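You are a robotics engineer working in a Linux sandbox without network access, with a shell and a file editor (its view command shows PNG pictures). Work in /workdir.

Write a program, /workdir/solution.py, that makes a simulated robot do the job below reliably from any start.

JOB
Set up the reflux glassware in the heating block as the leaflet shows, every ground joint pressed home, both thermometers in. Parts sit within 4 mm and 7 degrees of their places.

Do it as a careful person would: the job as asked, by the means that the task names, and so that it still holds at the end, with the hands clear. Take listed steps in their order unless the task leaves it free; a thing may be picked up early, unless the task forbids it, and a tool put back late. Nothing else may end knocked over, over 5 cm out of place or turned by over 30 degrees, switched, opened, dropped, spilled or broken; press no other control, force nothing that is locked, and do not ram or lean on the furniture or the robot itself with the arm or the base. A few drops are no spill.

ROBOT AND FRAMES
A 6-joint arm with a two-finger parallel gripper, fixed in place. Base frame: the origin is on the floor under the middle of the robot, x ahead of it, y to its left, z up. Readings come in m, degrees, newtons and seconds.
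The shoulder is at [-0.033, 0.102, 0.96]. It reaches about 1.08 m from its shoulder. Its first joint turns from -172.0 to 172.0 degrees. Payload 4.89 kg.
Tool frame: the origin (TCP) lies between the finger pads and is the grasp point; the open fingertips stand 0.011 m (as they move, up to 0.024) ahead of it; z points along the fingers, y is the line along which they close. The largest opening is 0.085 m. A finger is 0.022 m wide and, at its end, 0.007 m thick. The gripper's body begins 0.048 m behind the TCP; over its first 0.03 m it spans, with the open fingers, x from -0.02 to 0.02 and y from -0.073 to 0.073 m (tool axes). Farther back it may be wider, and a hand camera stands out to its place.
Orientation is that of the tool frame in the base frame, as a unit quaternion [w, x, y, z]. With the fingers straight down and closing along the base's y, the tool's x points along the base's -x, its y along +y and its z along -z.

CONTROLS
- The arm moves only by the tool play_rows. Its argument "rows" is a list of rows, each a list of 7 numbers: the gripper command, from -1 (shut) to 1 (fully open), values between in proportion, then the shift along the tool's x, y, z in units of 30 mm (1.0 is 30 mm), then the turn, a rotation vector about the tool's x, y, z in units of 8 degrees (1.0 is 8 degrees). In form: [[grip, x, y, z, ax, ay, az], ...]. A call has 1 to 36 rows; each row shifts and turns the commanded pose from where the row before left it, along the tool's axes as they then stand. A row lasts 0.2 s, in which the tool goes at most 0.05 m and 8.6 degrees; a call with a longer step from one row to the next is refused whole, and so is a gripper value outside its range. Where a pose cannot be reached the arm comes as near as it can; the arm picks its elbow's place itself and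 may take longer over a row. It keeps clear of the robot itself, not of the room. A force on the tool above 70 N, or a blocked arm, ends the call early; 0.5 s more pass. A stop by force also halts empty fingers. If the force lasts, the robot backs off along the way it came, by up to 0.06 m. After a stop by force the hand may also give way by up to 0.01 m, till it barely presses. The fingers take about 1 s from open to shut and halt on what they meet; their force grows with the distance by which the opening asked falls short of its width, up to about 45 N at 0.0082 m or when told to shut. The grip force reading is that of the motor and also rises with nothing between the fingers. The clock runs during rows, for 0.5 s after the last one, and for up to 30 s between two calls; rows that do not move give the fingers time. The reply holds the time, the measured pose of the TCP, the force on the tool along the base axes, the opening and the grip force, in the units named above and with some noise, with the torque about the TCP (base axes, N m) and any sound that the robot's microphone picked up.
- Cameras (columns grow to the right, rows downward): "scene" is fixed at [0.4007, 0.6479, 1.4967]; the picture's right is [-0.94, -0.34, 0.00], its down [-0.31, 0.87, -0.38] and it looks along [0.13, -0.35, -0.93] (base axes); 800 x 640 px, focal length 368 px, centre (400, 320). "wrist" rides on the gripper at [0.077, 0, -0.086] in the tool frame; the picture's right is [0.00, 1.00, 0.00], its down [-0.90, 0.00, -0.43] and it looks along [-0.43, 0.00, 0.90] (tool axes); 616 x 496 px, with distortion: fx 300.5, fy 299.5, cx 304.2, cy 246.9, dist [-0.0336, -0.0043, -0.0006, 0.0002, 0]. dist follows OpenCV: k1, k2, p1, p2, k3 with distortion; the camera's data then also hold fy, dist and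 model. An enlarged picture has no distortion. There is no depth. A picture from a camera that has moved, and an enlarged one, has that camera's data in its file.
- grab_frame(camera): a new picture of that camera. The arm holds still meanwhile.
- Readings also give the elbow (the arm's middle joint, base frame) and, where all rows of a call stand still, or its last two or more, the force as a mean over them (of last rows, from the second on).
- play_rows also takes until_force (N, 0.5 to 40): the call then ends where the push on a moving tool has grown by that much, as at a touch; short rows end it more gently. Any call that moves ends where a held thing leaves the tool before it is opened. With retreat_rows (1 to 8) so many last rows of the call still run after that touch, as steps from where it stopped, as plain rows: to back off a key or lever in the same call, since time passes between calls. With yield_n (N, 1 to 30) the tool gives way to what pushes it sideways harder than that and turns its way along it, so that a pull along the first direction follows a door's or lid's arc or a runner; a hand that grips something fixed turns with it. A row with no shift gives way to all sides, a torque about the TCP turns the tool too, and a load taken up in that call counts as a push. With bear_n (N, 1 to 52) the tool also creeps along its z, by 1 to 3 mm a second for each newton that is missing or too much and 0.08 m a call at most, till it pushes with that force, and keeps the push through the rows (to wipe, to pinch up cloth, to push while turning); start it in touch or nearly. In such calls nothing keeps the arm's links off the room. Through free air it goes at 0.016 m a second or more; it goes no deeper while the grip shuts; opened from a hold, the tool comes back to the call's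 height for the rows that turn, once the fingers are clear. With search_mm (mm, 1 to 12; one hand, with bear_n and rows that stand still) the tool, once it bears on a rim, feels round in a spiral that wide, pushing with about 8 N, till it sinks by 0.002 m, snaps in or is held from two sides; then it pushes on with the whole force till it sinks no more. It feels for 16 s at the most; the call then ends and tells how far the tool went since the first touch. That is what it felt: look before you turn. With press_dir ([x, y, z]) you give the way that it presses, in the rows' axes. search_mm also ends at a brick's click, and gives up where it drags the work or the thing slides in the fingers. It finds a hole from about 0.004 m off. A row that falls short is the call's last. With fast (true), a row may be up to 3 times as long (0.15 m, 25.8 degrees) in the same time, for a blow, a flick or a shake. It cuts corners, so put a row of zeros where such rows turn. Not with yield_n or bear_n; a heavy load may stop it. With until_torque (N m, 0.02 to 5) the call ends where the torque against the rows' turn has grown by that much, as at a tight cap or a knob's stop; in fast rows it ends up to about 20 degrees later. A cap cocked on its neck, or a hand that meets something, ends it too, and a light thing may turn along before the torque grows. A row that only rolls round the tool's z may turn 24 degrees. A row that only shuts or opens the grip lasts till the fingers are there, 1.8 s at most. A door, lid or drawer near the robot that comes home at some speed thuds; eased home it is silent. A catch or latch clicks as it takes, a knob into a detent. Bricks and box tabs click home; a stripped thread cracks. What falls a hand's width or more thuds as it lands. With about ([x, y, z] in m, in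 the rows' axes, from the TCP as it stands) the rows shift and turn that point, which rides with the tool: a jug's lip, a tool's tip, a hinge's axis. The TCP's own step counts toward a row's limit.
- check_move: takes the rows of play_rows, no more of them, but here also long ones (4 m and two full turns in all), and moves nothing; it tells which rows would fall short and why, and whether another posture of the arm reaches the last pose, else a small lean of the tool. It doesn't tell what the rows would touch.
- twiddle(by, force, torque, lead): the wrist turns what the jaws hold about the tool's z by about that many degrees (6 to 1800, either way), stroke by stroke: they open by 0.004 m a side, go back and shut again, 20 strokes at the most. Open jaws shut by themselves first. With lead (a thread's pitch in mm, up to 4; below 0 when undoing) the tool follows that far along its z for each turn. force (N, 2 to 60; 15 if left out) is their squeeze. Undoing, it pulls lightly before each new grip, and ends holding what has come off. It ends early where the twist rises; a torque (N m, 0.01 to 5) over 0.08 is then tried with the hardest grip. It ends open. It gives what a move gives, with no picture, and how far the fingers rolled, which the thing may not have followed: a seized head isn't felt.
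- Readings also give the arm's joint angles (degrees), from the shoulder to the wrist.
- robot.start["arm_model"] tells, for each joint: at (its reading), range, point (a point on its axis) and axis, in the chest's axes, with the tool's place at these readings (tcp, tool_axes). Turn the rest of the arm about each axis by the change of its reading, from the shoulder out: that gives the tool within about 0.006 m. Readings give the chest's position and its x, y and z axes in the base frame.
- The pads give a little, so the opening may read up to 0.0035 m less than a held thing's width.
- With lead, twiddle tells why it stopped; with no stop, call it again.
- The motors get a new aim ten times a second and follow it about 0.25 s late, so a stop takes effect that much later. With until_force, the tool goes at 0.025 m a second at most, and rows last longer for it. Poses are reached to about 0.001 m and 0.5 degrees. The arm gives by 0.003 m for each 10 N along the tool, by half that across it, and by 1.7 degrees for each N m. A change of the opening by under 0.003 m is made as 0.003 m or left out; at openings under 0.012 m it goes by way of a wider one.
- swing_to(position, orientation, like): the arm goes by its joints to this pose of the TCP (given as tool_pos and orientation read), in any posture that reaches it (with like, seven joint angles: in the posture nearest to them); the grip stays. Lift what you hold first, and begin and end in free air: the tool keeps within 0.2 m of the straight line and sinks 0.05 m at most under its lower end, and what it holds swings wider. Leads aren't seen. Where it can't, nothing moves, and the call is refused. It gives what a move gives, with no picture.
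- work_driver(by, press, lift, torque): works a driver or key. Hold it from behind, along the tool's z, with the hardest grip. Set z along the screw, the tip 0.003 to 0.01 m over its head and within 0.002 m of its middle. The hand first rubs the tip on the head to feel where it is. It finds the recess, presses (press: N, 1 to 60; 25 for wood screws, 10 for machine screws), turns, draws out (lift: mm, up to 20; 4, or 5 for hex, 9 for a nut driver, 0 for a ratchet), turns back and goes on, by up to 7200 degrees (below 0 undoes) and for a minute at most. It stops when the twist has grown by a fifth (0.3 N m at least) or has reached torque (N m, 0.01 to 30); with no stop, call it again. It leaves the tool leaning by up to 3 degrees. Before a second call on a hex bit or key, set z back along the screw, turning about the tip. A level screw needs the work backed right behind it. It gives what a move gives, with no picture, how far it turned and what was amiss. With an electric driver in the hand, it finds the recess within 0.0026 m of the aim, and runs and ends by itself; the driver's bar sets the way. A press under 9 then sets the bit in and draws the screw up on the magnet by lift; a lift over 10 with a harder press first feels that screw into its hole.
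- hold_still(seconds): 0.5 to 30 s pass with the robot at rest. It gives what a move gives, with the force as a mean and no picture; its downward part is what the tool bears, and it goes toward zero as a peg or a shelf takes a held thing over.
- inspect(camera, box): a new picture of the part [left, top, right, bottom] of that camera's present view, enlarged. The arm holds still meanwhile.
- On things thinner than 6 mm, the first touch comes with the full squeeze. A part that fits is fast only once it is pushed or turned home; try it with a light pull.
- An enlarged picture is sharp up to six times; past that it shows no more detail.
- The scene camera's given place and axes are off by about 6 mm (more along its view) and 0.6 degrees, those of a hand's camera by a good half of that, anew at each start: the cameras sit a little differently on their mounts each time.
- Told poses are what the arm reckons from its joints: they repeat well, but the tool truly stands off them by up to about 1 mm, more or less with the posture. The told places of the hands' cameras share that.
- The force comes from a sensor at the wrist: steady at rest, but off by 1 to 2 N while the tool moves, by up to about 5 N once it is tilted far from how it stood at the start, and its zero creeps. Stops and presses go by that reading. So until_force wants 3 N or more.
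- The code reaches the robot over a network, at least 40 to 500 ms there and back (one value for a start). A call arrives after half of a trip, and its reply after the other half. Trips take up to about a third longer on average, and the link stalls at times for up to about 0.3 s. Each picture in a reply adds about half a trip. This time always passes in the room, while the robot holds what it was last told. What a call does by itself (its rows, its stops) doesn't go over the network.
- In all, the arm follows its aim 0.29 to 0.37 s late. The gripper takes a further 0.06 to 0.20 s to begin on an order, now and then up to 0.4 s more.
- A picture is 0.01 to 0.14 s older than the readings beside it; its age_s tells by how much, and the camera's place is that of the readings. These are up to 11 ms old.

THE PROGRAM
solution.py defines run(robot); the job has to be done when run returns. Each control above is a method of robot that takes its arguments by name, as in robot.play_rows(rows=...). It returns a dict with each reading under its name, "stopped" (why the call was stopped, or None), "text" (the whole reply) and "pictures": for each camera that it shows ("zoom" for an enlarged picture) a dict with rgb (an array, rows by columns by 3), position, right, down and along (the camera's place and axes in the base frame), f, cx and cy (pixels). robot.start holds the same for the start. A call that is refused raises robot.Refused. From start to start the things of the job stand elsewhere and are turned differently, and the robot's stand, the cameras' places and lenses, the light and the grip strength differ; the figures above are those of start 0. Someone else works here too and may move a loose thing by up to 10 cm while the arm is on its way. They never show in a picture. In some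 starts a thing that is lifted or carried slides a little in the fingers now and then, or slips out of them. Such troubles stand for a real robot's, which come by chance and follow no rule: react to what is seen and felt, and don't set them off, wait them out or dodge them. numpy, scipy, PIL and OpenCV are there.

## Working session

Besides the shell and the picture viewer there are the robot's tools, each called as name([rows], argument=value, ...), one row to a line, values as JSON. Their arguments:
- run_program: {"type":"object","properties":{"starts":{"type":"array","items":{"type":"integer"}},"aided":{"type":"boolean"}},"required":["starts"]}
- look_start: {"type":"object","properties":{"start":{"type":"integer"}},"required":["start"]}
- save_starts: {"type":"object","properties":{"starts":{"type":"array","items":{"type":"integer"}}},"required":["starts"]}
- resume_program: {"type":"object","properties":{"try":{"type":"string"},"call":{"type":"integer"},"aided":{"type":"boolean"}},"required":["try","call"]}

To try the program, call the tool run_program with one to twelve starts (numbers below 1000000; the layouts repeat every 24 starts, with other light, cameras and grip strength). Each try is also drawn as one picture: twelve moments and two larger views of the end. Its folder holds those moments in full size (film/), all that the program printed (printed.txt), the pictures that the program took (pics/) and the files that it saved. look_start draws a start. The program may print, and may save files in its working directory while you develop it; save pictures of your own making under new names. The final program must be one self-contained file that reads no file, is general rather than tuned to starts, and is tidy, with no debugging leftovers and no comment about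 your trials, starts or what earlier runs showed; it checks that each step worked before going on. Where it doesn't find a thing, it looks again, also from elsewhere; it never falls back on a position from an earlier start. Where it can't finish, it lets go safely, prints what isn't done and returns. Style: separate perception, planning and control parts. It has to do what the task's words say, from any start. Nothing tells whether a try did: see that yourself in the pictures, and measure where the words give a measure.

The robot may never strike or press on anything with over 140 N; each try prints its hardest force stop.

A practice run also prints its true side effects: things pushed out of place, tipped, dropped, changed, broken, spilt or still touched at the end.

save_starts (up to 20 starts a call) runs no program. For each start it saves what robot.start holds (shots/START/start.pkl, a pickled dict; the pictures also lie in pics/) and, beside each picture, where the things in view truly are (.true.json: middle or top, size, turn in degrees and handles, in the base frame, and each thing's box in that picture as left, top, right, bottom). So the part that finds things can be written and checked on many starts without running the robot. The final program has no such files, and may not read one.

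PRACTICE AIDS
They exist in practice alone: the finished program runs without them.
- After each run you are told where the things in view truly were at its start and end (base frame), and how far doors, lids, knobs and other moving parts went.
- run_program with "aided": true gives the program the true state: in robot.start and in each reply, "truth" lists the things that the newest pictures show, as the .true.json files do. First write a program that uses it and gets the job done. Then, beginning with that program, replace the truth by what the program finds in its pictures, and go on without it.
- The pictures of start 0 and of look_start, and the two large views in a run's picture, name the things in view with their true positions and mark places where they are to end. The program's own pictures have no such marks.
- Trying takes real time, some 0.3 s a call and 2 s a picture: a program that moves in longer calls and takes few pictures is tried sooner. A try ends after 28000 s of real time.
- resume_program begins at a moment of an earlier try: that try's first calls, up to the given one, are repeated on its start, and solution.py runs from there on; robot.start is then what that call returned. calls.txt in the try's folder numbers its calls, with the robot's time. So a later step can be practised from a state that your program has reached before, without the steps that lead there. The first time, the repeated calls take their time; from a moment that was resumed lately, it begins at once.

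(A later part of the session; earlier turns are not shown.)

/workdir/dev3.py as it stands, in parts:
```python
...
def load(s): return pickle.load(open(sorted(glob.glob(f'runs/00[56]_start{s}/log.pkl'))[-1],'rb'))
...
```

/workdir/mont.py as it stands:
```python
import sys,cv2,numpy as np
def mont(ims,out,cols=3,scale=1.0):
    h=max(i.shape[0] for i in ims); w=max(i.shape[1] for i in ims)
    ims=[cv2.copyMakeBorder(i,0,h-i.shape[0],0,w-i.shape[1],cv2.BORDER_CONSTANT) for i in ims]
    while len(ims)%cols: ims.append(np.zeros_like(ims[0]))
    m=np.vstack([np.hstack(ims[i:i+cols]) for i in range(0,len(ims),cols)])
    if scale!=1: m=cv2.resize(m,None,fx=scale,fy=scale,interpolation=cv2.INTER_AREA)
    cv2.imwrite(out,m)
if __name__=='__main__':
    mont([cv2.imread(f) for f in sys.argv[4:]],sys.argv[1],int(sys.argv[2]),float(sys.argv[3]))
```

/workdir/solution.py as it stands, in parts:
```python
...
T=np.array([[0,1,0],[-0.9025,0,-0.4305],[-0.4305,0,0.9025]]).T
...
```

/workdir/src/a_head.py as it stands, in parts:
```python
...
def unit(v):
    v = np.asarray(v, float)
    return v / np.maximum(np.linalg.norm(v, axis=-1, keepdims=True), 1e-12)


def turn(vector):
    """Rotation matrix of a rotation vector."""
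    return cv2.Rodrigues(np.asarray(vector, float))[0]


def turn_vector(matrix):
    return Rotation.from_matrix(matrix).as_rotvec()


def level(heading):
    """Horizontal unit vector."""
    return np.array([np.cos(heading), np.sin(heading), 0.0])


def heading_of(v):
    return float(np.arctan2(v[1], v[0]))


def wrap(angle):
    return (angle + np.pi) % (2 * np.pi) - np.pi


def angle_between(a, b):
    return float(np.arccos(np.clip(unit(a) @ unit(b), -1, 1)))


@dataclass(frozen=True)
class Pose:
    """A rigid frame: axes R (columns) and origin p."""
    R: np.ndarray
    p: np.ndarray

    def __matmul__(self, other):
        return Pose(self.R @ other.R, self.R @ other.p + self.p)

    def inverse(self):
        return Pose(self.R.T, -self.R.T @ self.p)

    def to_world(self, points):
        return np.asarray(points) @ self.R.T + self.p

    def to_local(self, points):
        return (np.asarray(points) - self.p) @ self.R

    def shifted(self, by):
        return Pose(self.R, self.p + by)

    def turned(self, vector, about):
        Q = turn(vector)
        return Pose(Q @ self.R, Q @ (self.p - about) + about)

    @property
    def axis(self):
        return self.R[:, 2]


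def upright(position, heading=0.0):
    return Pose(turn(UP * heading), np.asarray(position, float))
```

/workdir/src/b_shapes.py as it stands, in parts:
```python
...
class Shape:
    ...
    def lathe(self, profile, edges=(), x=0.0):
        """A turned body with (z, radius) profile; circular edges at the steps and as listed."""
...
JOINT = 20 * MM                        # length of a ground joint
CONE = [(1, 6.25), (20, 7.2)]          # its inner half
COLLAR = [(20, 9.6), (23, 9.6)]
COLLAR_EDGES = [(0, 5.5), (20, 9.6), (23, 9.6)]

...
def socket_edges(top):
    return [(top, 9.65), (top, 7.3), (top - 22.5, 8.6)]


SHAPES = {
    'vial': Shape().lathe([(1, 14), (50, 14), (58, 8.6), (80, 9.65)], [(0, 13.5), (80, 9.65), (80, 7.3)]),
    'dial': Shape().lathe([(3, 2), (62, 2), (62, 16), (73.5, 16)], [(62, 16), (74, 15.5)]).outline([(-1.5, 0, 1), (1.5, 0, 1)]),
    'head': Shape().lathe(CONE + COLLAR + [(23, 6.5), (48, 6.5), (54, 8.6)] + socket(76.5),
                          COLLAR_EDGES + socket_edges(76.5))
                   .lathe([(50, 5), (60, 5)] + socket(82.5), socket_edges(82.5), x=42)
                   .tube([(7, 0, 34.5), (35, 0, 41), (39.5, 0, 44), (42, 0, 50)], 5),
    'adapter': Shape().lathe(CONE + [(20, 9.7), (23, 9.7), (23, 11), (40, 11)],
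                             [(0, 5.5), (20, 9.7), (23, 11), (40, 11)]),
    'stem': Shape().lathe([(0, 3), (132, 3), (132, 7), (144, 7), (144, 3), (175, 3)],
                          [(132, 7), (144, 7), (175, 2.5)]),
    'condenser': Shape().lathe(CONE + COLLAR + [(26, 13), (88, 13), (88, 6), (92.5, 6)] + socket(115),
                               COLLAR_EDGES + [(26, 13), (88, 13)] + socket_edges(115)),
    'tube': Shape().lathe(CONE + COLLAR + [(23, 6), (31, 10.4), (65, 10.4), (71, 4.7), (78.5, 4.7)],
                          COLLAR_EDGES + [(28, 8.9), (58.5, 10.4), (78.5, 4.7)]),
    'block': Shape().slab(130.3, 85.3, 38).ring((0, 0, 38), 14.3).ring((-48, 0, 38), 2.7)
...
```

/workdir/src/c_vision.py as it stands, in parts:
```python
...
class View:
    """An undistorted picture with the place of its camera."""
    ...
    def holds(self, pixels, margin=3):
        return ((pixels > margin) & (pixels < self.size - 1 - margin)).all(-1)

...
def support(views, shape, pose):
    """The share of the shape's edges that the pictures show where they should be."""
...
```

View /workdir/v/a.png

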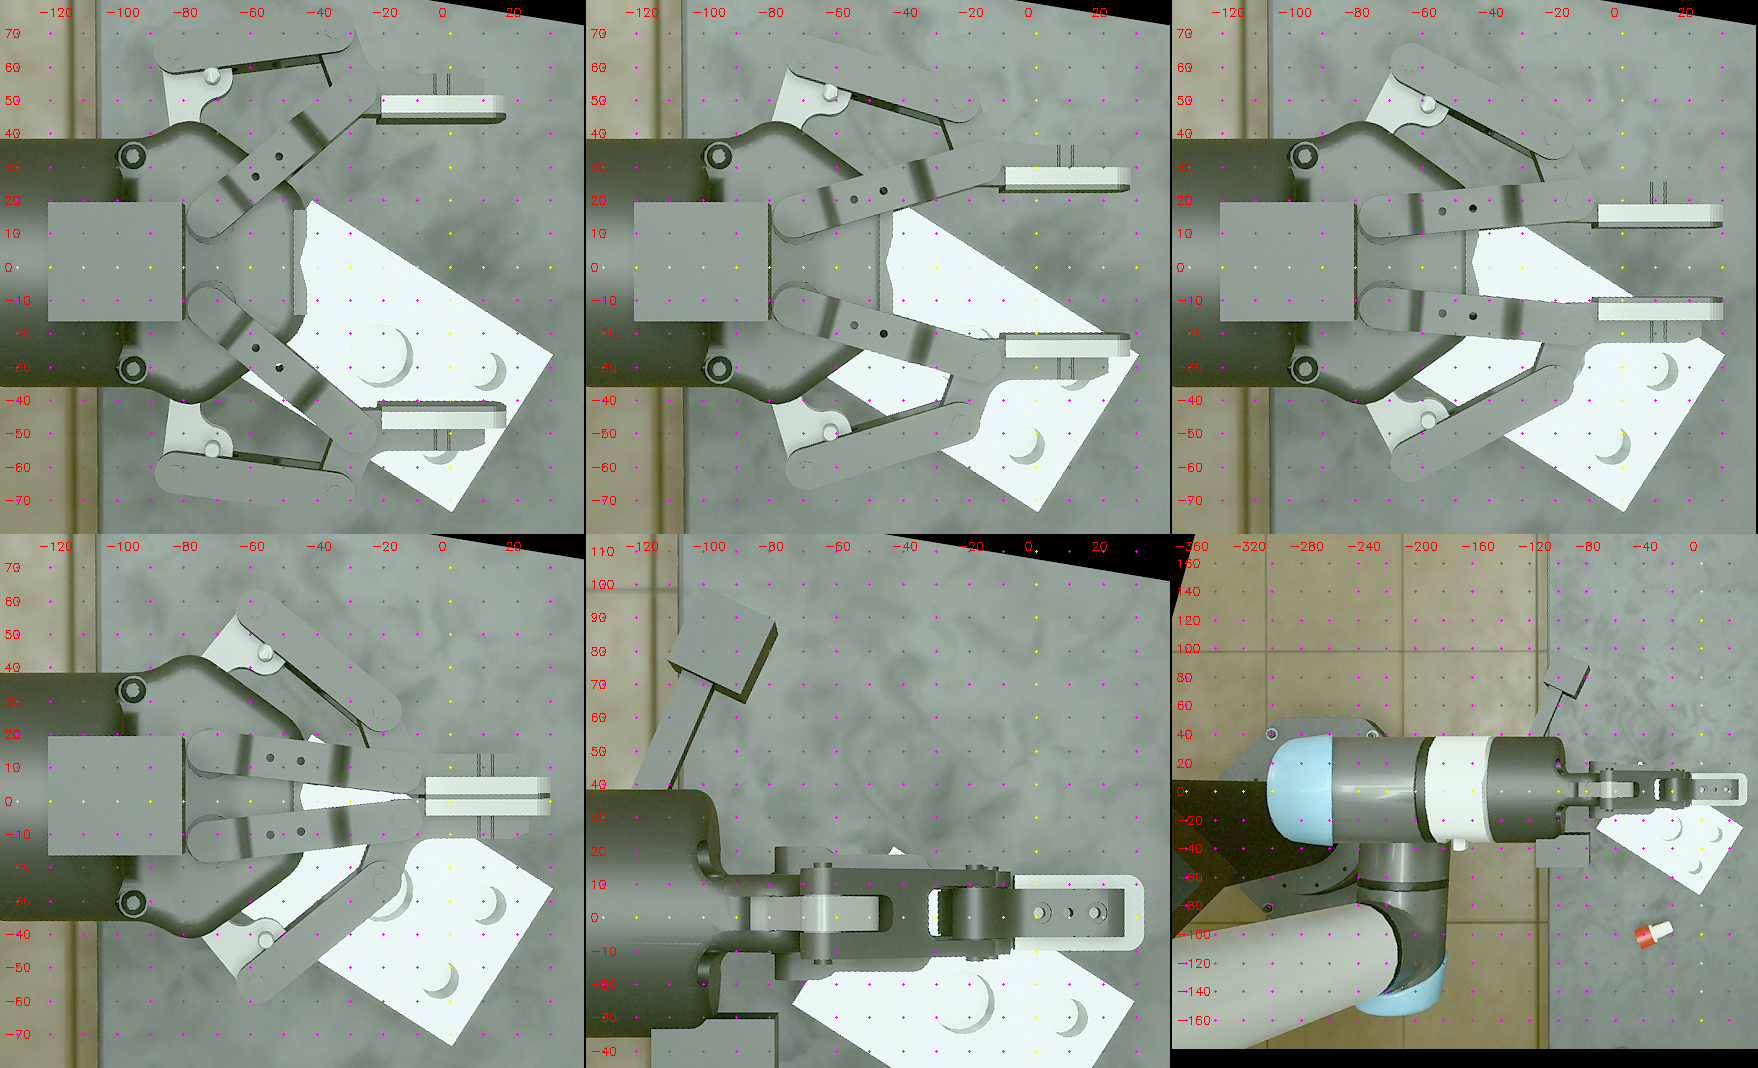

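```bash
cd /workdir; python3 - <<'EOF'
s=open('src/b_shapes.py').read()
s=s.replace("CONE = [(1, 6.25), (20, 7.2)] ","CONE = [(1, 6.2), (20, 7.25)] ")
s=s.replace("COLLAR = [(20, 9.6), (23, 9.6)]","COLLAR = [(20, 9.8), (23, 9.8)]").replace("[(0, 5.5), (20, 9.6), (23, 9.6)]","[(0, 5.4), (20, 9.8), (23, 9.8)]")
s=s.replace("(top, 7.3), (top - 22.5, 8.6)]","(top, 7.5), (top - 22.5, 8.6)]")
s=s.replace("lathe([(1, 14), (50, 14), (58, 8.6), (80, 9.65)], [(0, 13.5), (80, 9.65), (80, 7.3)])","lathe([(1, 14), (50, 14), (50, 8.6), (58, 8.6), (80, 9.65)], [(0.4, 13.65), (80, 9.7), (80, 7.45)])")
s=s.replace("CONE + [(20, 9.7), (23, 9.7), (23, 11), (40, 11)]","CONE + COLLAR + [(23, 11), (40, 11)]").replace("[(0, 5.5), (20, 9.7), (23, 11), (40, 11)]","[(0, 5.4), (20, 9.8), (23, 11), (40, 11)]")
s=s.replace("(132, 7), (144, 7), (144, 3)","(132, 6.9), (144, 6.9), (144, 3)").replace("[(132, 7), (144, 7), (175, 2.5)]","[(131.8, 6.9), (144.1, 6.9), (175.2, 2.8)]")
s=s.replace("(23, 6), (31, 10.4), (65, 10.4), (71, 4.7), (78.5, 4.7)","(23, 5.85), (31, 10.5), (64.5, 10.5), (71, 4.8), (78.3, 4.8)").replace("[(28, 8.9), (58.5, 10.4), (78.5, 4.7)]","[(28.2, 8.85), (58.3, 10.2), (78.3, 4.7)]")
s=s.replace("[(26, 13), (88, 13), (88, 6), (92.5, 6)]","[(23, 6), (26.4, 6), (26.4, 13), (87.7, 13), (87.7, 6), (92.5, 6)]").replace("[(26, 13), (88, 13)] +","[(26.4, 13), (87.7, 13)] +")
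s+='''@dataclass(frozen=True)
class Part:
    """What handling needs to know of a part, in mm."""
    title: str
    bulk: tuple        # cylinders (x, low z, high z, radius) that enclose it
    holds: tuple       # (x, low z, high z, width) of the stretches to grip it by; the first to mount it
    floor: float       # the fingers stay above this z while it is mounted
    carrier: str       # what it is mounted in
    mouth: tuple       # where that thing's opening is, in that thing's frame
    depth: float       # how far it goes in
    press: float       # N with which it is seated

    @property
    def length(self):
        return max(high for _, _, high, _ in self.bulk) * MM

    @property
    def middle(self):
        return np.array([max(x for x, _, _, _ in self.bulk) * MM / 2, 0.0, self.length / 2])


PARTS = {
    'vial': Part('reaction vial', ((0, 0, 55, 14), (0, 55, 80, 9.7)), ((0, 24, 50, 28),), 33,
                 'block', (0, 0, 38), 28, 10),
    'dial': Part('dial thermometer', ((0, 0, 62, 2), (0, 62, 74, 16)), ((0, 62, 74, 32), (0, 25, 45, 4)), 45,
                 'block', (-48, 0, 38), 28, 6),
    'head': Part('two-necked head', ((0, 0, 20, 7.3), (0, 20, 23, 9.8), (0, 23, 54, 7), (0, 54, 76.5, 9.7),
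                                     (42, 60, 82.5, 9.7), (42, 42, 60, 5), (12, 30, 41, 6), (22, 33, 43, 6), (32, 35, 46, 6)),
                 ((0, 56, 76, 19), (42, 62, 82, 19), (0, 4, 23, 19.6)), 50, 'vial', (0, 0, 80), 20, 30),
    'adapter': Part('thermometer adapter', ((0, 0, 20, 7.3), (0, 20, 40, 11)), ((0, 23, 40, 22),), 16,
                    'head', (0, 0, 76.5), 20, 30),
    'stem': Part('stem thermometer', ((0, 0, 175, 3), (0, 132, 144, 7)), ((0, 132, 144, 14),), 134,
                 'adapter', (0, 0, 40), 132, 6),
    'condenser': Part('air condenser', ((0, 0, 23, 7.3), (0, 20, 26, 9.8), (0, 26, 88, 13), (0, 88, 115, 9.7)),
                      ((0, 60, 88, 26),), 56, 'head', (42, 0, 82.5), 20, 30),
    'tube': Part('drying tube', ((0, 0, 20, 7.3), (0, 20, 68, 10.5), (0, 68, 78.5, 4.8)), ((0, 33, 63, 21),), 25,
                 'condenser', (0, 0, 115), 20, 30),
}

# Boxes (low corner, high corner) that enclose the furniture of the bench; the high rack has a peg.
FURNITURE = {
    'block': [((-65, -42.5, 0), (65, 42.5, 38))],
    'low rack': [((-85, -30, 0), (85, 30, 34))],
    'high rack': [((-95, -30, 0), (95, 30, 50)), ((-38, -16, 50), (38, 16, 76))],
}
LEAFLET = np.array([210, 96, 265]) * MM      # half its width, half its depth and its height; a tent


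'''
open('src/b_shapes.py','w').write(s)
EOF
cat > src/e_plan.py <<'EOF'
# ======================================================================================
# Planning
# ======================================================================================

CAMERA = Pose(np.array([[0, 1, 0], [-0.9025, 0, -0.4305], [-0.4305, 0, 0.9025]]).T,
              np.array([0.077, 0, -0.086]))          # the hand camera in the tool frame
FULL_OPENING = 0.085
PAD_HALF_WIDTH, PAD_LENGTH = 11 * MM, 37.5 * MM


def fingertip(opening):
    """How far ahead of the TCP the fingers end; they swing on links."""
    return 24.5 * MM - 57 * MM * (1 - np.sqrt(1 - ((opening / 2 - 6 * MM) / (57 * MM)) ** 2))


def hand_balls(opening):
    """Balls (x, y, z, radius) in the tool frame that fill the hand."""
    y, tip, wide = opening / 2 / MM, fingertip(opening) / MM, opening / FULL_OPENING
    finger = [(x, y + 3.3, tip - back, 3.3) for x in (-8, 0, 8) for back in np.arange(3, 38, 5)]
    finger += [(0, y + 6.5, tip - back, 6.5) for back in (13, 21, 29, 37)]
    for t in np.linspace(0, 1, 6):
        for side in (-1, 1):
            finger.append((7 * side, y + 24 + t * (32 + 10 * wide - y), tip - 48 - t * (tip + 14 + 26 * wide), 7))
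            finger.append((11 * side, y + 7 + t * (6 - y), tip - 45 - t * (tip + 32), 7))
    finger += [(x, y + 15, tip - 45, 7) for x in (-5, 5)]
    balls = finger + [(x, -y, z, r) for x, y, z, r in finger]
    balls += [(0, y, z, 21) for y in (-21, 0, 21) for z in (-69, -88)]
    balls += [(28 * np.cos(w), 28 * np.sin(w), -113, 11) for w in np.arange(10) * np.pi / 5]
    balls += [(0, 0, z, 41) for z in range(-140, -280, -25)]
    balls += [(79, y, -98, 19) for y in (-6, 6)] + [(62, 0, -110, 12), (48, 0, -117, 12)]
    balls += [(-40, y, z, 16) for y in (-8, 8) for z in (-93, -113)]
    return np.array(balls) * MM


def part_balls(name):
    """Balls in a part's frame that fill it."""
    return np.array([(x, 0, z, r) for x, low, high, r in PARTS[name].bulk
                     for z in np.linspace(min(low + r, (low + high) / 2), max(high - r, (low + high) / 2),
                                          int((high - low) / 8) + 1)]) * MM


def placed(balls, pose):
    return np.c_[pose.to_world(balls[:, :3]), balls[:, 3]]


def tool_axes(heading, lean):
    """Fingers down, the camera toward the heading; a lean above 0 lifts the camera's side."""
    x = UP * np.sin(lean) + level(heading) * np.cos(lean)
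    z = level(heading) * np.sin(lean) - UP * np.cos(lean)
    return np.c_[x, np.cross(z, x), z]


class Arm:
    """Kinematics of the arm, with the elbow up and the wrist as at the start."""
    UPPER, FORE, OFFSET, WRIST, TOOL = 0.425, 0.392, 0.134, 0.1, 0.242
    LOW = np.array([-165, -85, 10, -58, 25, -171]) * DEG
    HIGH = np.array([165, 105, 158, 262, 155, 171]) * DEG

    def __init__(self, start):
        self.base = np.array(start['chest position']) + start['arm_model']['point'][0]

    def joints(self, pose, slack=0.0):
        """Joint angles for the pose of the tool, or None where it is out of reach."""
        x, y, z = pose.R.T
        wrist = pose.p - self.TOOL * z - self.base
        q1 = heading_of(wrist) - np.arcsin(min(1.0, self.OFFSET / np.hypot(*wrist[:2])))
        ahead, left = level(q1), level(q1 + np.pi / 2)
        link = unit(np.cross(z, left))
        out, up = (wrist - self.WRIST * link) @ ahead, wrist[2] - self.WRIST * link[2]
        cos = (out ** 2 + up ** 2 - self.UPPER ** 2 - self.FORE ** 2) / (2 * self.UPPER * self.FORE)
        if abs(cos) > 1:
            return None
        q3 = np.arccos(cos)
        q2 = np.arctan2(out, up) - np.arctan2(self.FORE * np.sin(q3), self.UPPER + self.FORE * cos)
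        q = np.array([q1, q2, q3, q2 + q3 + np.arctan2(link[2], link @ ahead), np.arccos(z @ left),
                      np.arctan2(y @ link, -x @ link)])
        return q if ((q > self.LOW - slack) & (q < self.HIGH + slack)).all() else None

    def chain(self, q):
        """The pose of the tool, and balls that fill the arm."""
        ahead, left = level(q[0]), level(q[0] + np.pi / 2)
        elbow = self.base + self.UPPER * (np.sin(q[1]) * ahead + np.cos(q[1]) * UP)
        wrist = elbow + self.FORE * (np.sin(q[1] + q[2]) * ahead + np.cos(q[1] + q[2]) * UP)
        pitch = q[3] - q[1] - q[2]
        link = np.cos(pitch) * ahead + np.sin(pitch) * UP
        z = np.cos(q[4]) * left + np.sin(q[4]) * np.cross(left, link)
        x = -np.cos(q[5]) * link - np.sin(q[5]) * np.cross(z, link)
        corner = wrist + self.OFFSET * left
        limbs = [(self.base + 0.138 * left, elbow + 0.138 * left, 0.065, 8), (elbow, wrist, 0.05, 12),
                 (wrist - 0.02 * left, corner, 0.046, 5), (corner - 0.02 * link, corner + self.WRIST * link, 0.046, 4)]
        balls = np.vstack([np.c_[np.linspace(a, b, n), np.full(n, r)] for a, b, r, n in limbs])
        return Pose(np.c_[x, np.cross(z, x), z], corner + self.WRIST * link + self.TOOL * z), balls

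    def strain(self, q):
        """0 in easy postures, growing to 1 at the end of a joint's range."""
        room = np.minimum(q - self.LOW, self.HIGH - q) / (np.array([20, 20, 35, 20, 25, 15]) * DEG)
        return float(np.clip(1 - room, 0, 1).max())


def box_distance(points, low, high):
    out = np.maximum(low - points, points - high)
    return np.linalg.norm(np.maximum(out, 0), axis=-1) + np.minimum(out.max(-1), 0)


def distance_to(name, pose, points):
    """Signed distance from the points to a thing."""
    v = pose.to_local(points)
    if name in PARTS:
        x, low, high, r = np.array(PARTS[name].bulk).T[:, :, None] * MM
        side = np.hypot(v[:, 0] - x, v[:, 1]) - r
        end = np.maximum(low - v[:, 2], v[:, 2] - high)
        return (np.hypot(np.maximum(side, 0), np.maximum(end, 0)) + np.minimum(np.maximum(side, end), 0)).min(0)
    if name == 'leaflet':
        width, depth, height = LEAFLET
        face = (np.abs(v[:, 1]) * height + v[:, 2] * depth - depth * height) / np.hypot(depth, height)
        return np.maximum(np.maximum(np.abs(v[:, 0]) - width, face), v[:, 2] - height) - 4 * MM
    return np.min([box_distance(v, np.array(low) * MM, np.array(high) * MM) for low, high in FURNITURE[name]], 0)


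@dataclass
class Bench:
    """What is known of the bench and the things on it."""
    height: float
    things: dict = field(default_factory=dict)     # name: pose
    mounted: list = field(default_factory=list)    # the parts that are in place
    wall: tuple = (np.array([0.0, 1.0, 0.0]), -10.0)   # points p with p @ wall[0] < wall[1] are out of bounds
    spots: np.ndarray = None                       # points where the bench top was seen to be bare

    def distance(self, points, without=()):
        """Distance from each point to the nearest thing."""
        found = [points @ self.wall[0] - self.wall[1]]
        found += [distance_to(name, pose, points) for name, pose in self.things.items() if name not in without]
        return np.min(found, 0)

    def gap(self, balls, without=()):
        return float((self.distance(balls[:, :3], without) - balls[:, 3]).min())

    def headroom(self, balls):
        return float((balls[:, 2] - balls[:, 3]).min() - self.height)

    def seat(self, name):
        """The pose of a part that is in place."""
        part = PARTS[name]
        carrier = self.things[part.carrier]
        origin = carrier.to_world(np.array(part.mouth) * MM) - carrier.axis * part.depth * MM
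        ahead = self.things['block'].R[:, 0]
        y = unit(np.cross(carrier.axis, ahead))
        return Pose(np.c_[np.cross(y, carrier.axis), y, carrier.axis], origin)


@dataclass(frozen=True)
class Grasp:
    tool: Pose         # where the tool is when it grips
    part: Pose         # the part in the tool frame
    width: float
    opening: float     # of the fingers on the way in and out
    entry: np.ndarray  # from the grip to where the way in begins
    cost: float


class Planner:
    """Chooses paths, views, grasps and places that the arm reaches without touching anything."""

    def __init__(self, arm, bench):
        self.arm, self.bench = arm, bench

    def body(self, q, balls):
        pose, limbs = self.arm.chain(q)
        return np.vstack([placed(balls, pose), limbs])

    def room(self, poses, balls, without=(), slack=0.0):
        """The least gap of hand and arm to the things over these poses; -1 if one is out of reach."""
        joints = [self.arm.joints(pose, slack) for pose in poses]
        if any(q is None for q in joints):
            return -1.0
        return self.bench.gap(np.vstack([self.body(q, balls) for q in joints]), without)

    # ---- paths

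    def route(self, start, goal, balls):
        """Poses of the tool from start to goal, over the top of whatever stands between them."""
        slack = 5 * DEG
        ends = [self.arm.joints(pose, slack) for pose in (start, goal)]
        if any(q is None for q in ends):
            return None
        bodies = [self.body(q, balls) for q in ends]
        at_ends = [min(self.bench.gap(body), self.bench.headroom(body)) for body in bodies]
        lifts = ((0, 0), (0.04, 0), (0.09, 0), (0.07, 0.05), (0.15, 0.02), (0.15, 0.1), (0.24, 0.06), (0.24, 0.16),
                 (0.34, 0.14), (0.34, 0.28), (0.45, 0.3))

        def line(a, b):
            steps = int(np.abs(b - a).max() / (1.5 * DEG)) + 1
            return list(np.linspace(a, b, steps + 1))

        def clear(joints, needed):
            """needed(i): the gap that the i-th posture has to keep."""
            for i in sorted(range(0, len(joints), 2), key=lambda i: (i * 7) % 16):
                body = self.body(joints[i], balls)
                if min(self.bench.gap(body), self.bench.headroom(body)) < needed(i):
                    return False
            return True

        for margin in (0.03, 0.012):
            ways = []
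            for pose, q, gap in zip((start, goal), ends, at_ends):
                inward = -level(heading_of(pose.p - self.arm.base))
                raised = [(up + back, self.arm.joints(pose.shifted(UP * up + inward * back), slack)) for up, back in lifts]
                least = min(margin, 0.6 * gap - MM if gap > 0 else gap - MM)
                ways.append([(cost, line(q, top)) for cost, top in raised
                             if top is not None and clear(line(q, top), lambda i: least)])
            pairs = sorted(((a + b, out, back) for a, out in ways[0] for b, back in ways[1]), key=lambda pair: pair[0])
            for cost, out, back in pairs:
                across = line(out[-1], back[-1])
                near = cost == 0 and np.linalg.norm(start.p - goal.p) < 0.03 and len(across) < 12
                needed = min(margin, 0.6 * min(at_ends)) if near else margin
                if clear(across, lambda i: needed):
                    return [self.arm.chain(q)[0] for q in out + across + back[::-1]][:-1] + [goal]
        return None

    # ---- views

    def viewpoint(self, now, point, distance, slant, balls, avoid=(), subject=(), heading=None):
        """A pose from which the hand camera sees the point at about that slant from the vertical.

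        avoid: earlier lines of sight, from which this one should differ.
        """
        here = self.arm.joints(now, 10 * DEG)
        options = []
        for way in np.arange(0, 360, 15) * DEG if heading is None else heading + np.arange(-60, 61, 15) * DEG:
            for lean in np.arange(-45, 51, 5) * DEG:
                axes = tool_axes(way, lean)
                sight = axes @ turn([0, 10 * DEG, 0]) @ CAMERA.axis
                for far in (distance, distance + 0.06, distance + 0.14):
                    pose = Pose(axes, point - far * sight - axes @ CAMERA.p)
                    q = self.arm.joints(pose)
                    if q is None:
                        continue
                    cost = abs(angle_between(sight, -UP) - slant) / (10 * DEG) + (far - distance) / 0.05
                    cost += self.arm.strain(q) + (0 if here is None else 0.4 * np.abs(q - here).max())
                    cost += sum(max(0.0, 1 - angle_between(sight, old) / (50 * DEG)) * 6 for old in avoid)
                    cost += 0 if heading is None else 4 * abs(way - heading)
                    options.append((cost, q, pose))
        options.sort(key=lambda option: option[0])
        best = None
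        for cost, q, pose in options:
            if best is not None and cost > best[0]:
                break
            body = self.body(q, balls)
            if min(self.bench.gap(body), self.bench.headroom(body)) < 0.03:
                continue
            eye = pose.to_world(CAMERA.p)
            ray = point + np.linspace(0.02, 0.2, 19)[:, None] * unit(eye - point)
            cost += 4 * max(0.0, 1 - self.bench.distance(ray, subject).min() / 0.02)
            if best is None or cost < best[0]:
                best = cost, pose
        return None if best is None else best[1]

    # ---- grasps

    def grip_pose(self, name, pose, hold, axes):
        """The tool with these axes, placed so that the pads lie along that stretch of the part."""
        x, low, high, width = np.array(hold) * MM
        tip = fingertip(width)
        middle = pose.to_world([x, 0, (low + high) / 2])
        corners = np.array([(sx * PAD_HALF_WIDTH, sy * (width / 2 + 12 * MM), tip) for sx in (-1, 1) for sy in (-1, 1)])
        line = np.linspace(-0.04, 0.04, 161)
        tool = Pose(axes, middle - axes[:, 2] * (tip - 13 * MM))
        for _ in range(3):
            lack = self.bench.height + 1.8 * MM - tool.to_world(corners)[:, 2].min()
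            tool = tool.shifted(UP * max(lack, 0.0))
            v = tool.to_local(middle + line[:, None] * pose.axis)
            on_pad = (np.abs(v[:, 0]) < PAD_HALF_WIDTH) & (v[:, 2] < tip) & (v[:, 2] > tip - PAD_LENGTH)
            if on_pad.sum() < 16:
                return None
            slide = -line[on_pad].mean()
            if x == 0 and hold == PARTS[name].holds[0]:
                slide = max(slide, PARTS[name].floor * MM - pose.to_local(tool.to_world(corners))[:, 2].min())
            tool = tool.shifted(slide * pose.axis)
        return tool

    def grasps(self, name, pose, any_hold=False):
        """Grasps that can be made on the part as it lies or stands, with the cost of each."""
        standing = abs(pose.axis[2]) > 0.7
        frames = []
        if standing:
            headings = np.arange(0, 360, 15) * DEG
            if name == 'head':
                headings = heading_of(pose.R[:, 0]) + np.array([0, 180, 20, -20, 160, 200]) * DEG
            straighten = turn(np.cross(UP, pose.axis * np.sign(pose.axis[2])))
            frames = [(straighten @ tool_axes(way, lean * DEG), abs(lean) / 15)
                      for way in headings for lean in (0, -12, 12, -25, 25, 45, 60)]
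        else:
            for way in (0, np.pi):
                for lean in (-20, -10, 0, 10, 20, 30, 37, 45, 52, 60):
                    for roll in (0, -10, 10, -20, 20):
                        axes = turn(pose.axis * roll * DEG) @ tool_axes(heading_of(pose.axis) + way, lean * DEG)
                        frames.append((axes, abs(roll) / 7))
        found = []
        for rank, hold in enumerate(PARTS[name].holds if any_hold else PARTS[name].holds[:1]):
            width = hold[3] * MM
            for axes, cost in frames:
                tool = self.grip_pose(name, pose, hold, axes)
                q = None if tool is None else self.arm.joints(tool)
                if q is None:
                    continue
                best = None
                for spare in (14 * MM, 7 * MM):
                    balls = hand_balls(width + spare)
                    for entry in (0.035 * UP, -0.04 * axes[:, 2]):
                        way = [tool.shifted(entry * t) for t in (0, 0.3, 0.6, 1)]
                        gap = self.room(way, balls, (name,))
                        if gap < 1.5 * MM:
                            continue
                        body = np.vstack([placed(balls, step) for step in way])
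                        own = (distance_to(name, pose, body[:, :3]) - body[:, 3]).min()
                        palm = self.bench.headroom(placed(balls[balls[:, 3] > 10 * MM], tool))
                        if own < 1.5 * MM or palm < 8 * MM:
                            continue
                        tight = 3 * max(0.0, 1 - gap / (12 * MM)) ** 2 + 2 * max(0.0, 1 - own / (6 * MM))
                        if best is None or tight < best[0]:
                            best = tight, width + spare, entry
                    if best is not None and best[0] < 0.5:
                        break
                if best is not None:
                    found.append(Grasp(tool, tool.inverse() @ pose, width, best[1], best[2],
                                       cost + best[0] + self.arm.strain(q) + 1.5 * rank))
        return sorted(found, key=lambda grasp: grasp.cost)

    # ---- places

    def mounting(self, name, held, opening, headings=np.arange(0, 360, 10) * DEG):
        """The best turn about its axis at which the held part can be put in: (cost, part's pose) or None."""
        part, seat = PARTS[name], self.bench.seat(name)
        balls = hand_balls(opening)
        rise = part.depth * MM + 0.02
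        best = None
        for heading in headings:
            pose = seat.turned(seat.axis * heading, seat.p)
            tool = pose @ held.inverse()
            q = self.arm.joints(tool)
            if q is None:
                continue
            cost = 1.5 * self.arm.strain(q)
            if name == 'head':
                cost += 0.5 * abs(wrap(heading))
                if distance_to('head', pose, self.bench.things['dial'].to_world(part_balls('dial')[:, :3])).min() < 0.025:
                    continue
            if best is not None and cost > best[0]:
                continue
            way = [tool.shifted(UP * rise * t) for t in (0, 0.3, 0.6, 1)]
            gap = self.room(way, balls, (name, part.carrier))
            body = placed(balls, tool)
            if gap < 3 * MM or self.bench.headroom(body) < 8 * MM:
                continue
            if (distance_to(part.carrier, self.bench.things[part.carrier], body[:, :3]) - body[:, 3]).min() < MM:
                continue
            cost += 3 * max(0.0, 1 - gap / 0.02) ** 2
            if best is None or cost < best[0]:
                best = cost, pose
        return best

    def grasp_to_mount(self, name, pose):
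        """The best grasp from which the part can be put straight into its place, or None."""
        best = None
        for grasp in self.grasps(name, pose):
            lean = angle_between(grasp.part.axis, [0, 0, -1])
            cost = grasp.cost + max(0.0, lean - 38 * DEG) / (10 * DEG)
            if lean > 62 * DEG or (best is not None and cost > best[0]):
                continue
            place = self.mounting(name, grasp.part, grasp.width + 10 * MM)
            if place is not None and (best is None or cost + place[0] < best[0]):
                best = cost + place[0], grasp
        return best


EOF
cat > src/f_control.py <<'EOF'
# ======================================================================================
# Control
# ======================================================================================

class Hand:
    """Moves the tool, works the fingers and takes the pictures."""

    def __init__(self, robot):
        self.robot = robot
        self.command = 1.0
        self.mount = Pose(np.eye(3), np.zeros(3))     # the camera's true place in its told frame
        self.read(robot.start)

    def read(self, reply):
        w, x, y, z = reply['orientation']
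        self.pose = Pose(Rotation.from_quat([x, y, z, w]).as_matrix(), np.array(reply['tool_pos'], float))
        self.opening = float(reply['gripper_width'])
        self.force = np.array(reply.get('mean force', reply['ft_force']), float)
        self.stopped = reply['stopped']
        self.reply = reply

    def rows(self, poses):
        rows, last = [], self.pose
        for pose in poses:
            step = last.inverse() @ pose
            rows.append([self.command, *(step.p / 0.03), *(turn_vector(step.R) / (8 * DEG))])
            last = pose
        return [[float(value) for value in row] for row in rows]

    def play(self, rows, **options):
        self.read(self.robot.play_rows(rows=rows, **options))

    def follow(self, path, pace=0.04, **options):
        """Goes along the poses, starting and ending gently, at most that far a row. False if stopped."""
        path = [self.pose] + list(path)
        turns = [turn_vector(b.R @ a.R.T) for a, b in zip(path, path[1:])]
        effort = [max(np.linalg.norm(b.p - a.p) / pace, np.linalg.norm(w) / (180 * DEG * pace), 1e-6)
                  for a, b, w in zip(path, path[1:], turns)]
        marks = np.r_[0, np.cumsum(effort)]
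        count = int(marks[-1]) + 3
        speed = np.minimum(1, np.minimum(np.arange(1, count + 1), np.arange(count, 0, -1)) / 2)
        poses = []
        for mark in np.cumsum(speed) / speed.sum() * marks[-1]:
            i = min(np.searchsorted(marks, mark) - 1, len(effort) - 1)
            t = (mark - marks[i]) / effort[i]
            poses.append(Pose(turn(t * turns[i]) @ path[i].R, path[i].p + t * (path[i + 1].p - path[i].p)))
        poses.append(poses[-1])
        for first in range(0, len(poses), 36):
            self.play(self.rows(poses[first:first + 36]), **options)
            if self.stopped:
                return False
        return True

    def still(self, rows=2, **options):
        self.play([[self.command, 0, 0, 0, 0, 0, 0]] * rows, **options)

    def open_to(self, opening):
        self.command = float(np.clip(2 * opening / FULL_OPENING - 1, -1, 1))
        self.still(1)

    def picture(self, point, radius):
        """An enlarged view of what lies within that radius of the point."""
        camera = self.pose @ CAMERA @ self.mount
        v = camera.to_local(point)
        lens = self.robot.start['pictures']['wrist']
        size = np.array(lens['rgb'].shape[1::-1])
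        half = np.clip(lens['f'] * radius / v[2], 42, size[1] / 2 - 1) * size / size[1]
        middle = np.clip([lens['cx'], lens['cy']] + lens['f'] * v[:2] / v[2], half, size - half)
        box = [int(value) for value in (*(middle - half), *(middle + half))]
        return View(self.robot.inspect(camera='wrist', box=box)['pictures']['zoom'], self.mount)


EOF
cat > exp_common.py <<'EOF'
import pickle,time
np.set_printoptions(linewidth=200,suppress=True,precision=2)
NAMES={'vial':'reaction vial','dial':'dial thermometer','head':'two-necked head','adapter':'thermometer adapter','stem':'stem thermometer','condenser':'air condenser','tube':'drying tube','block':'heating block'}
EOF
cat > mkexp.py <<'EOF'
import pickle,sys,numpy as np,glob
s=int(sys.argv[1]); C=pickle.load(open('cal2.pkl','rb'))[s]
src=''.join(open(f'src/{f}.py').read() for f in ('a_head','b_shapes','c_vision','e_plan','f_control'))+open('exp_common.py').read()
L=lambda a:f'np.array({np.asarray(a).tolist()})'
src+=f"MOUNT=Pose({L(C[0])},{L(C[1])})\nTH={{'block':Pose({L(C[2])},{L(C[3])}),"+','.join(f"'{k}':Pose({L(v[0])},{L(v[1])})" for k,v in C[4].items())+"}\n"
open('solution.py','w').write(src+open(sys.argv[2]).read())
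EOF
cat > exp1.py <<'EOF'
def run(robot):
    hand=Hand(robot); hand.mount=MOUNT; arm=Arm(robot.start); bench=Bench(TH['block'].p[2],dict(TH)); pl=Planner(arm,bench)
    log=[]
    def say(tag,ref=None):
        d='' if ref is None else f'{(hand.pose.p-ref.p)/MM} {turn_vector(hand.pose.R@ref.R.T)/DEG}'
        extra={k:v for k,v in hand.reply.items() if k not in ('stopped','text','clock','tool_pos','orientation','ft_force','ft_torque','gripper_width','grip_force','joint angles','elbow','chest position','chest axes','truth','pictures','mean force',"joints allow a turn about the tool's z of")}
        print(tag,d,'F',hand.force,'w %.1f'%(hand.opening/MM),hand.reply['grip_force'],hand.stopped or '',extra or '')
    def go(pose,balls):
        hand.follow(pl.route(hand.pose,pose,balls))
    for name in ['vial','dial']:
        part=PARTS[name]; t=time.time()
        cost,g=pl.grasp_to_mount(name,bench.things[name]); print(name,'plan %.1fs cost %.2f'%(time.time()-t,cost),'lean',angle_between(g.tool.axis,-UP)/DEG)
        hand.open_to(g.opening); pre=g.tool.shifted(g.entry)
        go(pre,hand_balls(g.opening)); say('pre',pre)
        if name=='vial':
            for i in range(2): hand.still(); say('still',pre)
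            for i in range(3): hand.play(hand.rows([pre,pre])); say('corr',pre)
        hand.follow([g.tool],0.01,until_force=6); say('at',g.tool)
        hand.open_to(0); say('shut',g.tool)
        del bench.things[name]
        hand.follow([hand.pose.shifted(UP*0.05)],0.02); say('lift')
        held=g.part; balls=np.vstack([hand_balls(g.width),placed(part_balls(name),held)])
        _,seat=pl.mounting(name,held,g.width+10*MM)
        hov=seat.shifted(UP*(part.depth*MM+0.012))
        go(hov@held.inverse(),balls); say('hover',hov@held.inverse())
        v=hand.picture(hov.to_world([0,0,part.length*0.4]),part.length*0.62)
        tool=v.told@CAMERA.inverse()
        p=fit([v],SHAPES[name],tool@held,[3*MM,1*MM,3*MM,1*DEG,4*DEG,1*DEG],tool.R,part.middle)
        h2=tool.inverse()@p; print('  inhand d',(h2.p-held.p)/MM,np.cross(held.axis,h2.axis)/DEG,support([v],SHAPES[name],p))
        held=h2; end=seat@held.inverse()
        for dz in (0.004,):
            hand.follow([end.shifted(UP*(part.depth*MM+dz))],0.01); say('above',end)
        hand.follow([end.shifted(-UP*0.008)],0.004,until_force=5); say('down',end)
        hand.still(); say('still',end)
        for k in (8,8,8):
            hand.follow([hand.pose.shifted(-UP*0.006)],0.001,until_force=k); say('push',end)
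        hand.follow([hand.pose.shifted(UP*0.005)],0.002); say('unload',end)
        hand.open_to(g.width+12*MM); say('open')
        hand.follow([hand.pose.shifted(-hand.pose.axis*0.07)],0.02)
        bench.things[name]=seat
        r=robot.grab_frame(camera='wrist'); print([t for t in r['truth'] if t['name']==NAMES[name]])
EOF
python3 mkexp.py 10 exp1.py
```

```text
(no output)
```

run_program(starts=[10], aided=true)

```text
start 10: the program ran to its end; ended at 79 s after 39 calls; force stops 0; side effects: none; picture: runs/008_start10/film.png
truly, at the start (base frame, m): heating block middle [0.558, 0.432, 0.759], turned 45.0 degrees; reaction vial middle [0.67, 0.63, 0.78], turned 85.0 degrees; stem thermometer middle [0.822, 0.387, 0.831], turned -48.0 degrees; dial thermometer middle [0.663, 0.528, 0.75], turned 29.0 degrees; two-necked head middle [0.775, 0.299, 0.749], turned 146.0 degrees; thermometer adapter middle [0.733, 0.594, 0.751], turned 150.0 degrees; air condenser middle [0.459, 0.674, 0.811], turned -34.0 degrees; drying tube middle [0.451, 0.531, 0.75], turned 27.0 degrees; glassware stand middle [0.504, 0.643, 0.757], turned -34.0 degrees
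truly, at the end (base frame, m): heating block middle [0.558, 0.432, 0.759], turned 45.0 degrees; reaction vial middle [0.558, 0.431, 0.788], turned 123.0 degrees; stem thermometer middle [0.822, 0.387, 0.831], turned -48.0 degrees; dial thermometer middle [0.731, 0.722, 0.757], turned 70.0 degrees; two-necked head middle [0.775, 0.299, 0.749], turned 146.0 degrees; thermometer adapter middle [0.733, 0.594, 0.751], turned 150.0 degrees; air condenser middle [0.459, 0.674, 0.811], turned -34.0 degrees; drying tube middle [0.451, 0.531, 0.75], turned 27.0 degrees; glassware stand middle [0.504, 0.643, 0.757], turned -34.0 degrees; glassware stand middle [0.808, 0.404, 0.765], turned -48.0 degrees
tre': [0.558, 0.431, 0.788], 'size': [0.028, 0.028, 0.08], 'yaw': 125.0, 'tilt': 0, 'foot_top_z': [0.748, 0.828]}]
dial plan 1.1s cost 0.17 lean 45.0
pre [ 0.39 -0.73  0.09] [-0.24 -0.33 -0.07] F [ 0.8 -0.7  1.3] w 45.5 0.0  
at [-0.21 -0.13  0.19] [0.1  0.18 0.03] F [ 0.5 -0.4  0.8] w 45.5 0.0  
shut [-0.21 -0.13  0.19] [0.1  0.18 0.03] F [ 0.67 -0.37  1.17] w 31.7 34.8  
lift  F [ 0.8 -0.4  0.3] w 31.7 34.3  
hover [ 0.56  0.61 -0.78] [-0.18 -0.12  0.04] F [ 1.7 -0.1  0.4] w 31.7 35.0  
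  inhand d [-1.67  0.1   5.08] [-0.49 -0.51  0.29] 0.7921513858803212
above [-0.56  0.1  32.52] [0.1  0.17 0.09] F [ 2.2 -0.6  0.5] w 31.7 34.7  
down [-0.36  0.2  26.42] [0.09 0.19 0.03] F [ 1.6 -0.5  1.3] w 31.7 35.2 stopped in row 4: the force on the tool changed by as much as was asked; the commanded pose now lies on the row's line, as far along as the tool got {'stopped in row 4': "the force on the tool changed by as much as was asked; the commanded pose now lies on the row's line, as far along as the tool got"}
still [-0.36  0.2  26.42] [0.1  0.17 0.09] F [ 1.77 -0.48  0.83] w 31.7 35.1  
push [-0.26 -0.9  26.12] [ 0.22 -0.02  0.06] F [ 1.7 -0.6  1.5] w 31.7 34.5 stopped in row 8: the force on the tool changed by as much as was asked; the commanded pose now lies on the row's line, as far along as the tool got {'stopped in row 8': "the force on the tool changed by as much as was asked; the commanded pose now lies on the row's line, as far along as the tool got"}
push [-0.36 -1.1  26.12] [0.26 0.13 0.1 ] F [ 1.6 -0.2  1. ] w 31.7 34.8 stopped in row 8: the force on the tool changed by as much as was asked; the commanded pose now lies on the row's line, as far along as the tool got {'stopped in row 8': "the force on the tool changed by as much as was asked; the commanded pose now lies on the row's line, as far along as the tool got"}
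push [-0.36 -1.4  26.12] [0.26 0.13 0.1 ] F [ 1.2 -0.3  1. ] w 31.7 34.8 stopped in row 8: the force on the tool changed by as much as was asked; the commanded pose now lies on the row's line, as far along as the tool got {'stopped in row 8': "the force on the tool changed by as much as was asked; the commanded pose now lies on the row's line, as far along as the tool got"}
unload [ 0.14 -0.1  30.82] [ 0.22 -0.02  0.06] F [ 1.6 -0.3  0.2] w 31.7 34.7  
open  F [ 1.63 -0.24 -0.06] w 43.9 0.1  
[{'name': 'dial thermometer', 'centre': [0.731, 0.722, 0.757], 'size': [0.032, 0.032, 0.074], 'yaw': 70.0, 'tilt': 92, 'foot_top_z': [0.734, 0.78]}]
```

```bash
cd /workdir; cut -c1-150 runs/008_start10/printed.txt | head -20; ls runs/008_start10/pics; python3 mont.py v/a.png 3 0.8 runs/008_start10/pics/*zoom.png $(ls runs/008_start10/pics/*wrist.png | tail -1)
```

```text
vial plan 0.7s cost 0.17 lean 0.20383239372902012
pre [ 0.41 -0.83  0.3 ] [-0.04 -0.06 -0.18] F [0.  0.3 0.6] w 41.6 0.0  
still [ 0.31 -0.73  0.5 ] [ 0.   -0.16 -0.18] F [0.07 0.28 0.46] w 41.6 0.0  
still [ 0.31 -0.73  0.5 ] [ 0.   -0.16 -0.18] F [0.12 0.26 0.42] w 41.6 0.0  
corr [ 0.01  0.57 -0.3 ] [-0.03  0.2   0.18] F [0.6 0.1 0.4] w 41.6 0.1  
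corr [ 0.31  0.37 -0.5 ] [-0.03  0.2   0.18] F [0.2 0.2 0.2] w 41.6 0.1  
corr [ 0.21 -0.63  0.4 ] [ 0.04 -0.27 -0.33] F [0.  0.4 0.3] w 41.6 0.1  
at [-0.19 -0.13  0.2 ] [ 0.04 -0.27  0.18] F [0.2 0.2 0.6] w 41.6 0.1  
shut [-0.29 -0.23  0.2 ] [-0.09  0.05  0.18] F [0.21 0.27 0.42] w 27.5 34.3  
lift  F [ 0.2  0.  -0.5] w 27.5 35.4  
hover [-0.6   0.39 -0.96] [ 0.08 -0.08 -0.17] F [0.3 0.1 0.2] w 27.5 34.8  
  inhand d [-0.47 -0.47  0.82] [-0.31 -0.23 -0.  ] 0.6914590670271491
above [ 0.39 -0.49 32.33] [ 0.31 -0.26  0.32] F [0.2 0.6 0. ] w 27.5 34.6  
down [-0.21 -0.69 -2.47] [-0.09 -0.01 -0.16] F [1.1 0.6 1. ] w 27.5 35.0 stopped in row 13: the force on the tool changed by as much as was asked; the
still [-0.21 -0.69 -2.47] [-0.09 -0.01 -0.16] F [0.86 0.43 0.63] w 27.5 35.5  
push [-0.31 -0.69 -2.47] [-0.09 -0.01 -0.16] F [1.  0.6 1.2] w 27.5 34.8 stopped in row 8: the force on the tool changed by as much as was asked; the 
push [-0.21 -0.69 -2.47] [-0.09  0.15 -0.17] F [0.8 0.7 1.1] w 27.5 35.0 stopped in row 8: the force on the tool changed by as much as was asked; the 
push [-0.21 -0.69 -2.47] [-0.09  0.15 -0.17] F [0.9 0.8 1.3] w 27.5 34.8 stopped in row 8: the force on the tool changed by as much as was asked; the 
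unload [-0.31 -0.59  2.13] [-0.09 -0.01 -0.16] F [ 3.2  0.5 -0.5] w 27.5 35.3  
open  F [0.82 0.16 0.19] w 39.6 0.1  
000_scene.json
000_scene.png
000_wrist.json
000_wrist.png
015_zoom.json
015_zoom.png
028_wrist.json
028_wrist.png
039_zoom.json
039_zoom.png
051_wrist.json
051_wrist.png
```

View /workdir/v/a.png

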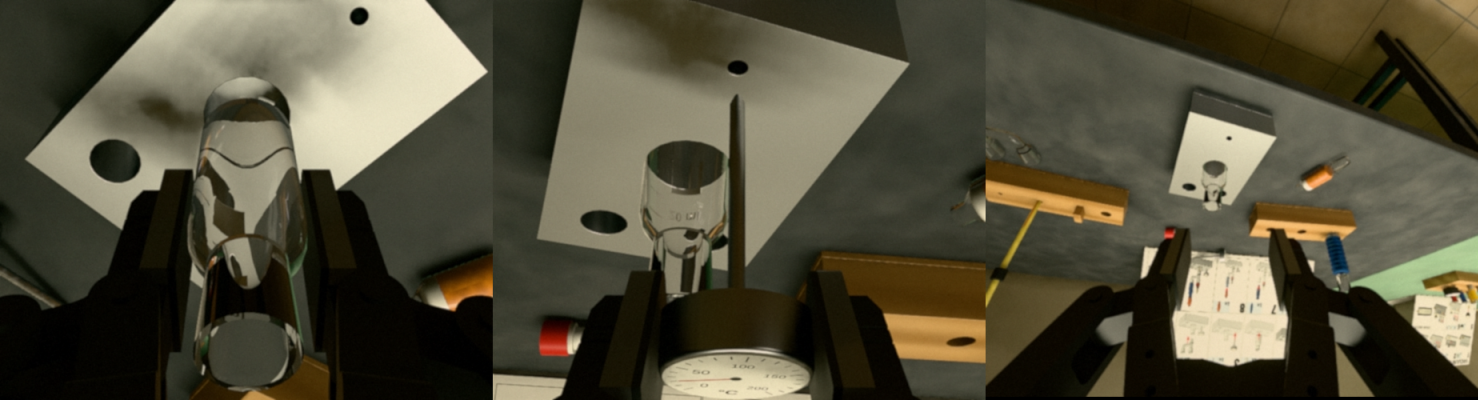

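```bash
cd /workdir; cat > exp2.py <<'EOF'
def run(robot):
    hand=Hand(robot); ref=hand.pose
    def say(tag): print(tag,(hand.pose.p-ref.p)/MM,turn_vector(hand.pose.R@ref.R.T)/DEG)
    for i in range(6):
        hand.play([[1,.3,.2,.5,0,0,0],[1,0,0,0,0,0,0]]); hand.play([[1,-.3,-.2,-.5,0,0,0],[1,0,0,0,0,0,0]]); say('big')
    for i in range(6):
        hand.play([[1,0,0,.1,0,0,0]]*3+[[1,0,0,0,0,0,0]],until_force=5); hand.play([[1,0,0,-.1,0,0,0]]*3+[[1,0,0,0,0,0,0]],until_force=5); say('uf')
    for i in range(8):
        hand.play([[1,0,.01,0,0,0,0],[1,0,0,0,0,0,0]]); say('0.3mm')
    for i in range(6):
        hand.play([[1,0,0,.03,0,0,0],[1,0,0,0,0,0,0]]); say('0.9mm z')
    print(robot.play_rows(rows=[[1,0,0,0,0,0,0]]*3,bear_n=2)['text'])
EOF
python3 mkexp.py 10 exp2.py
```

```text
(no output)
```

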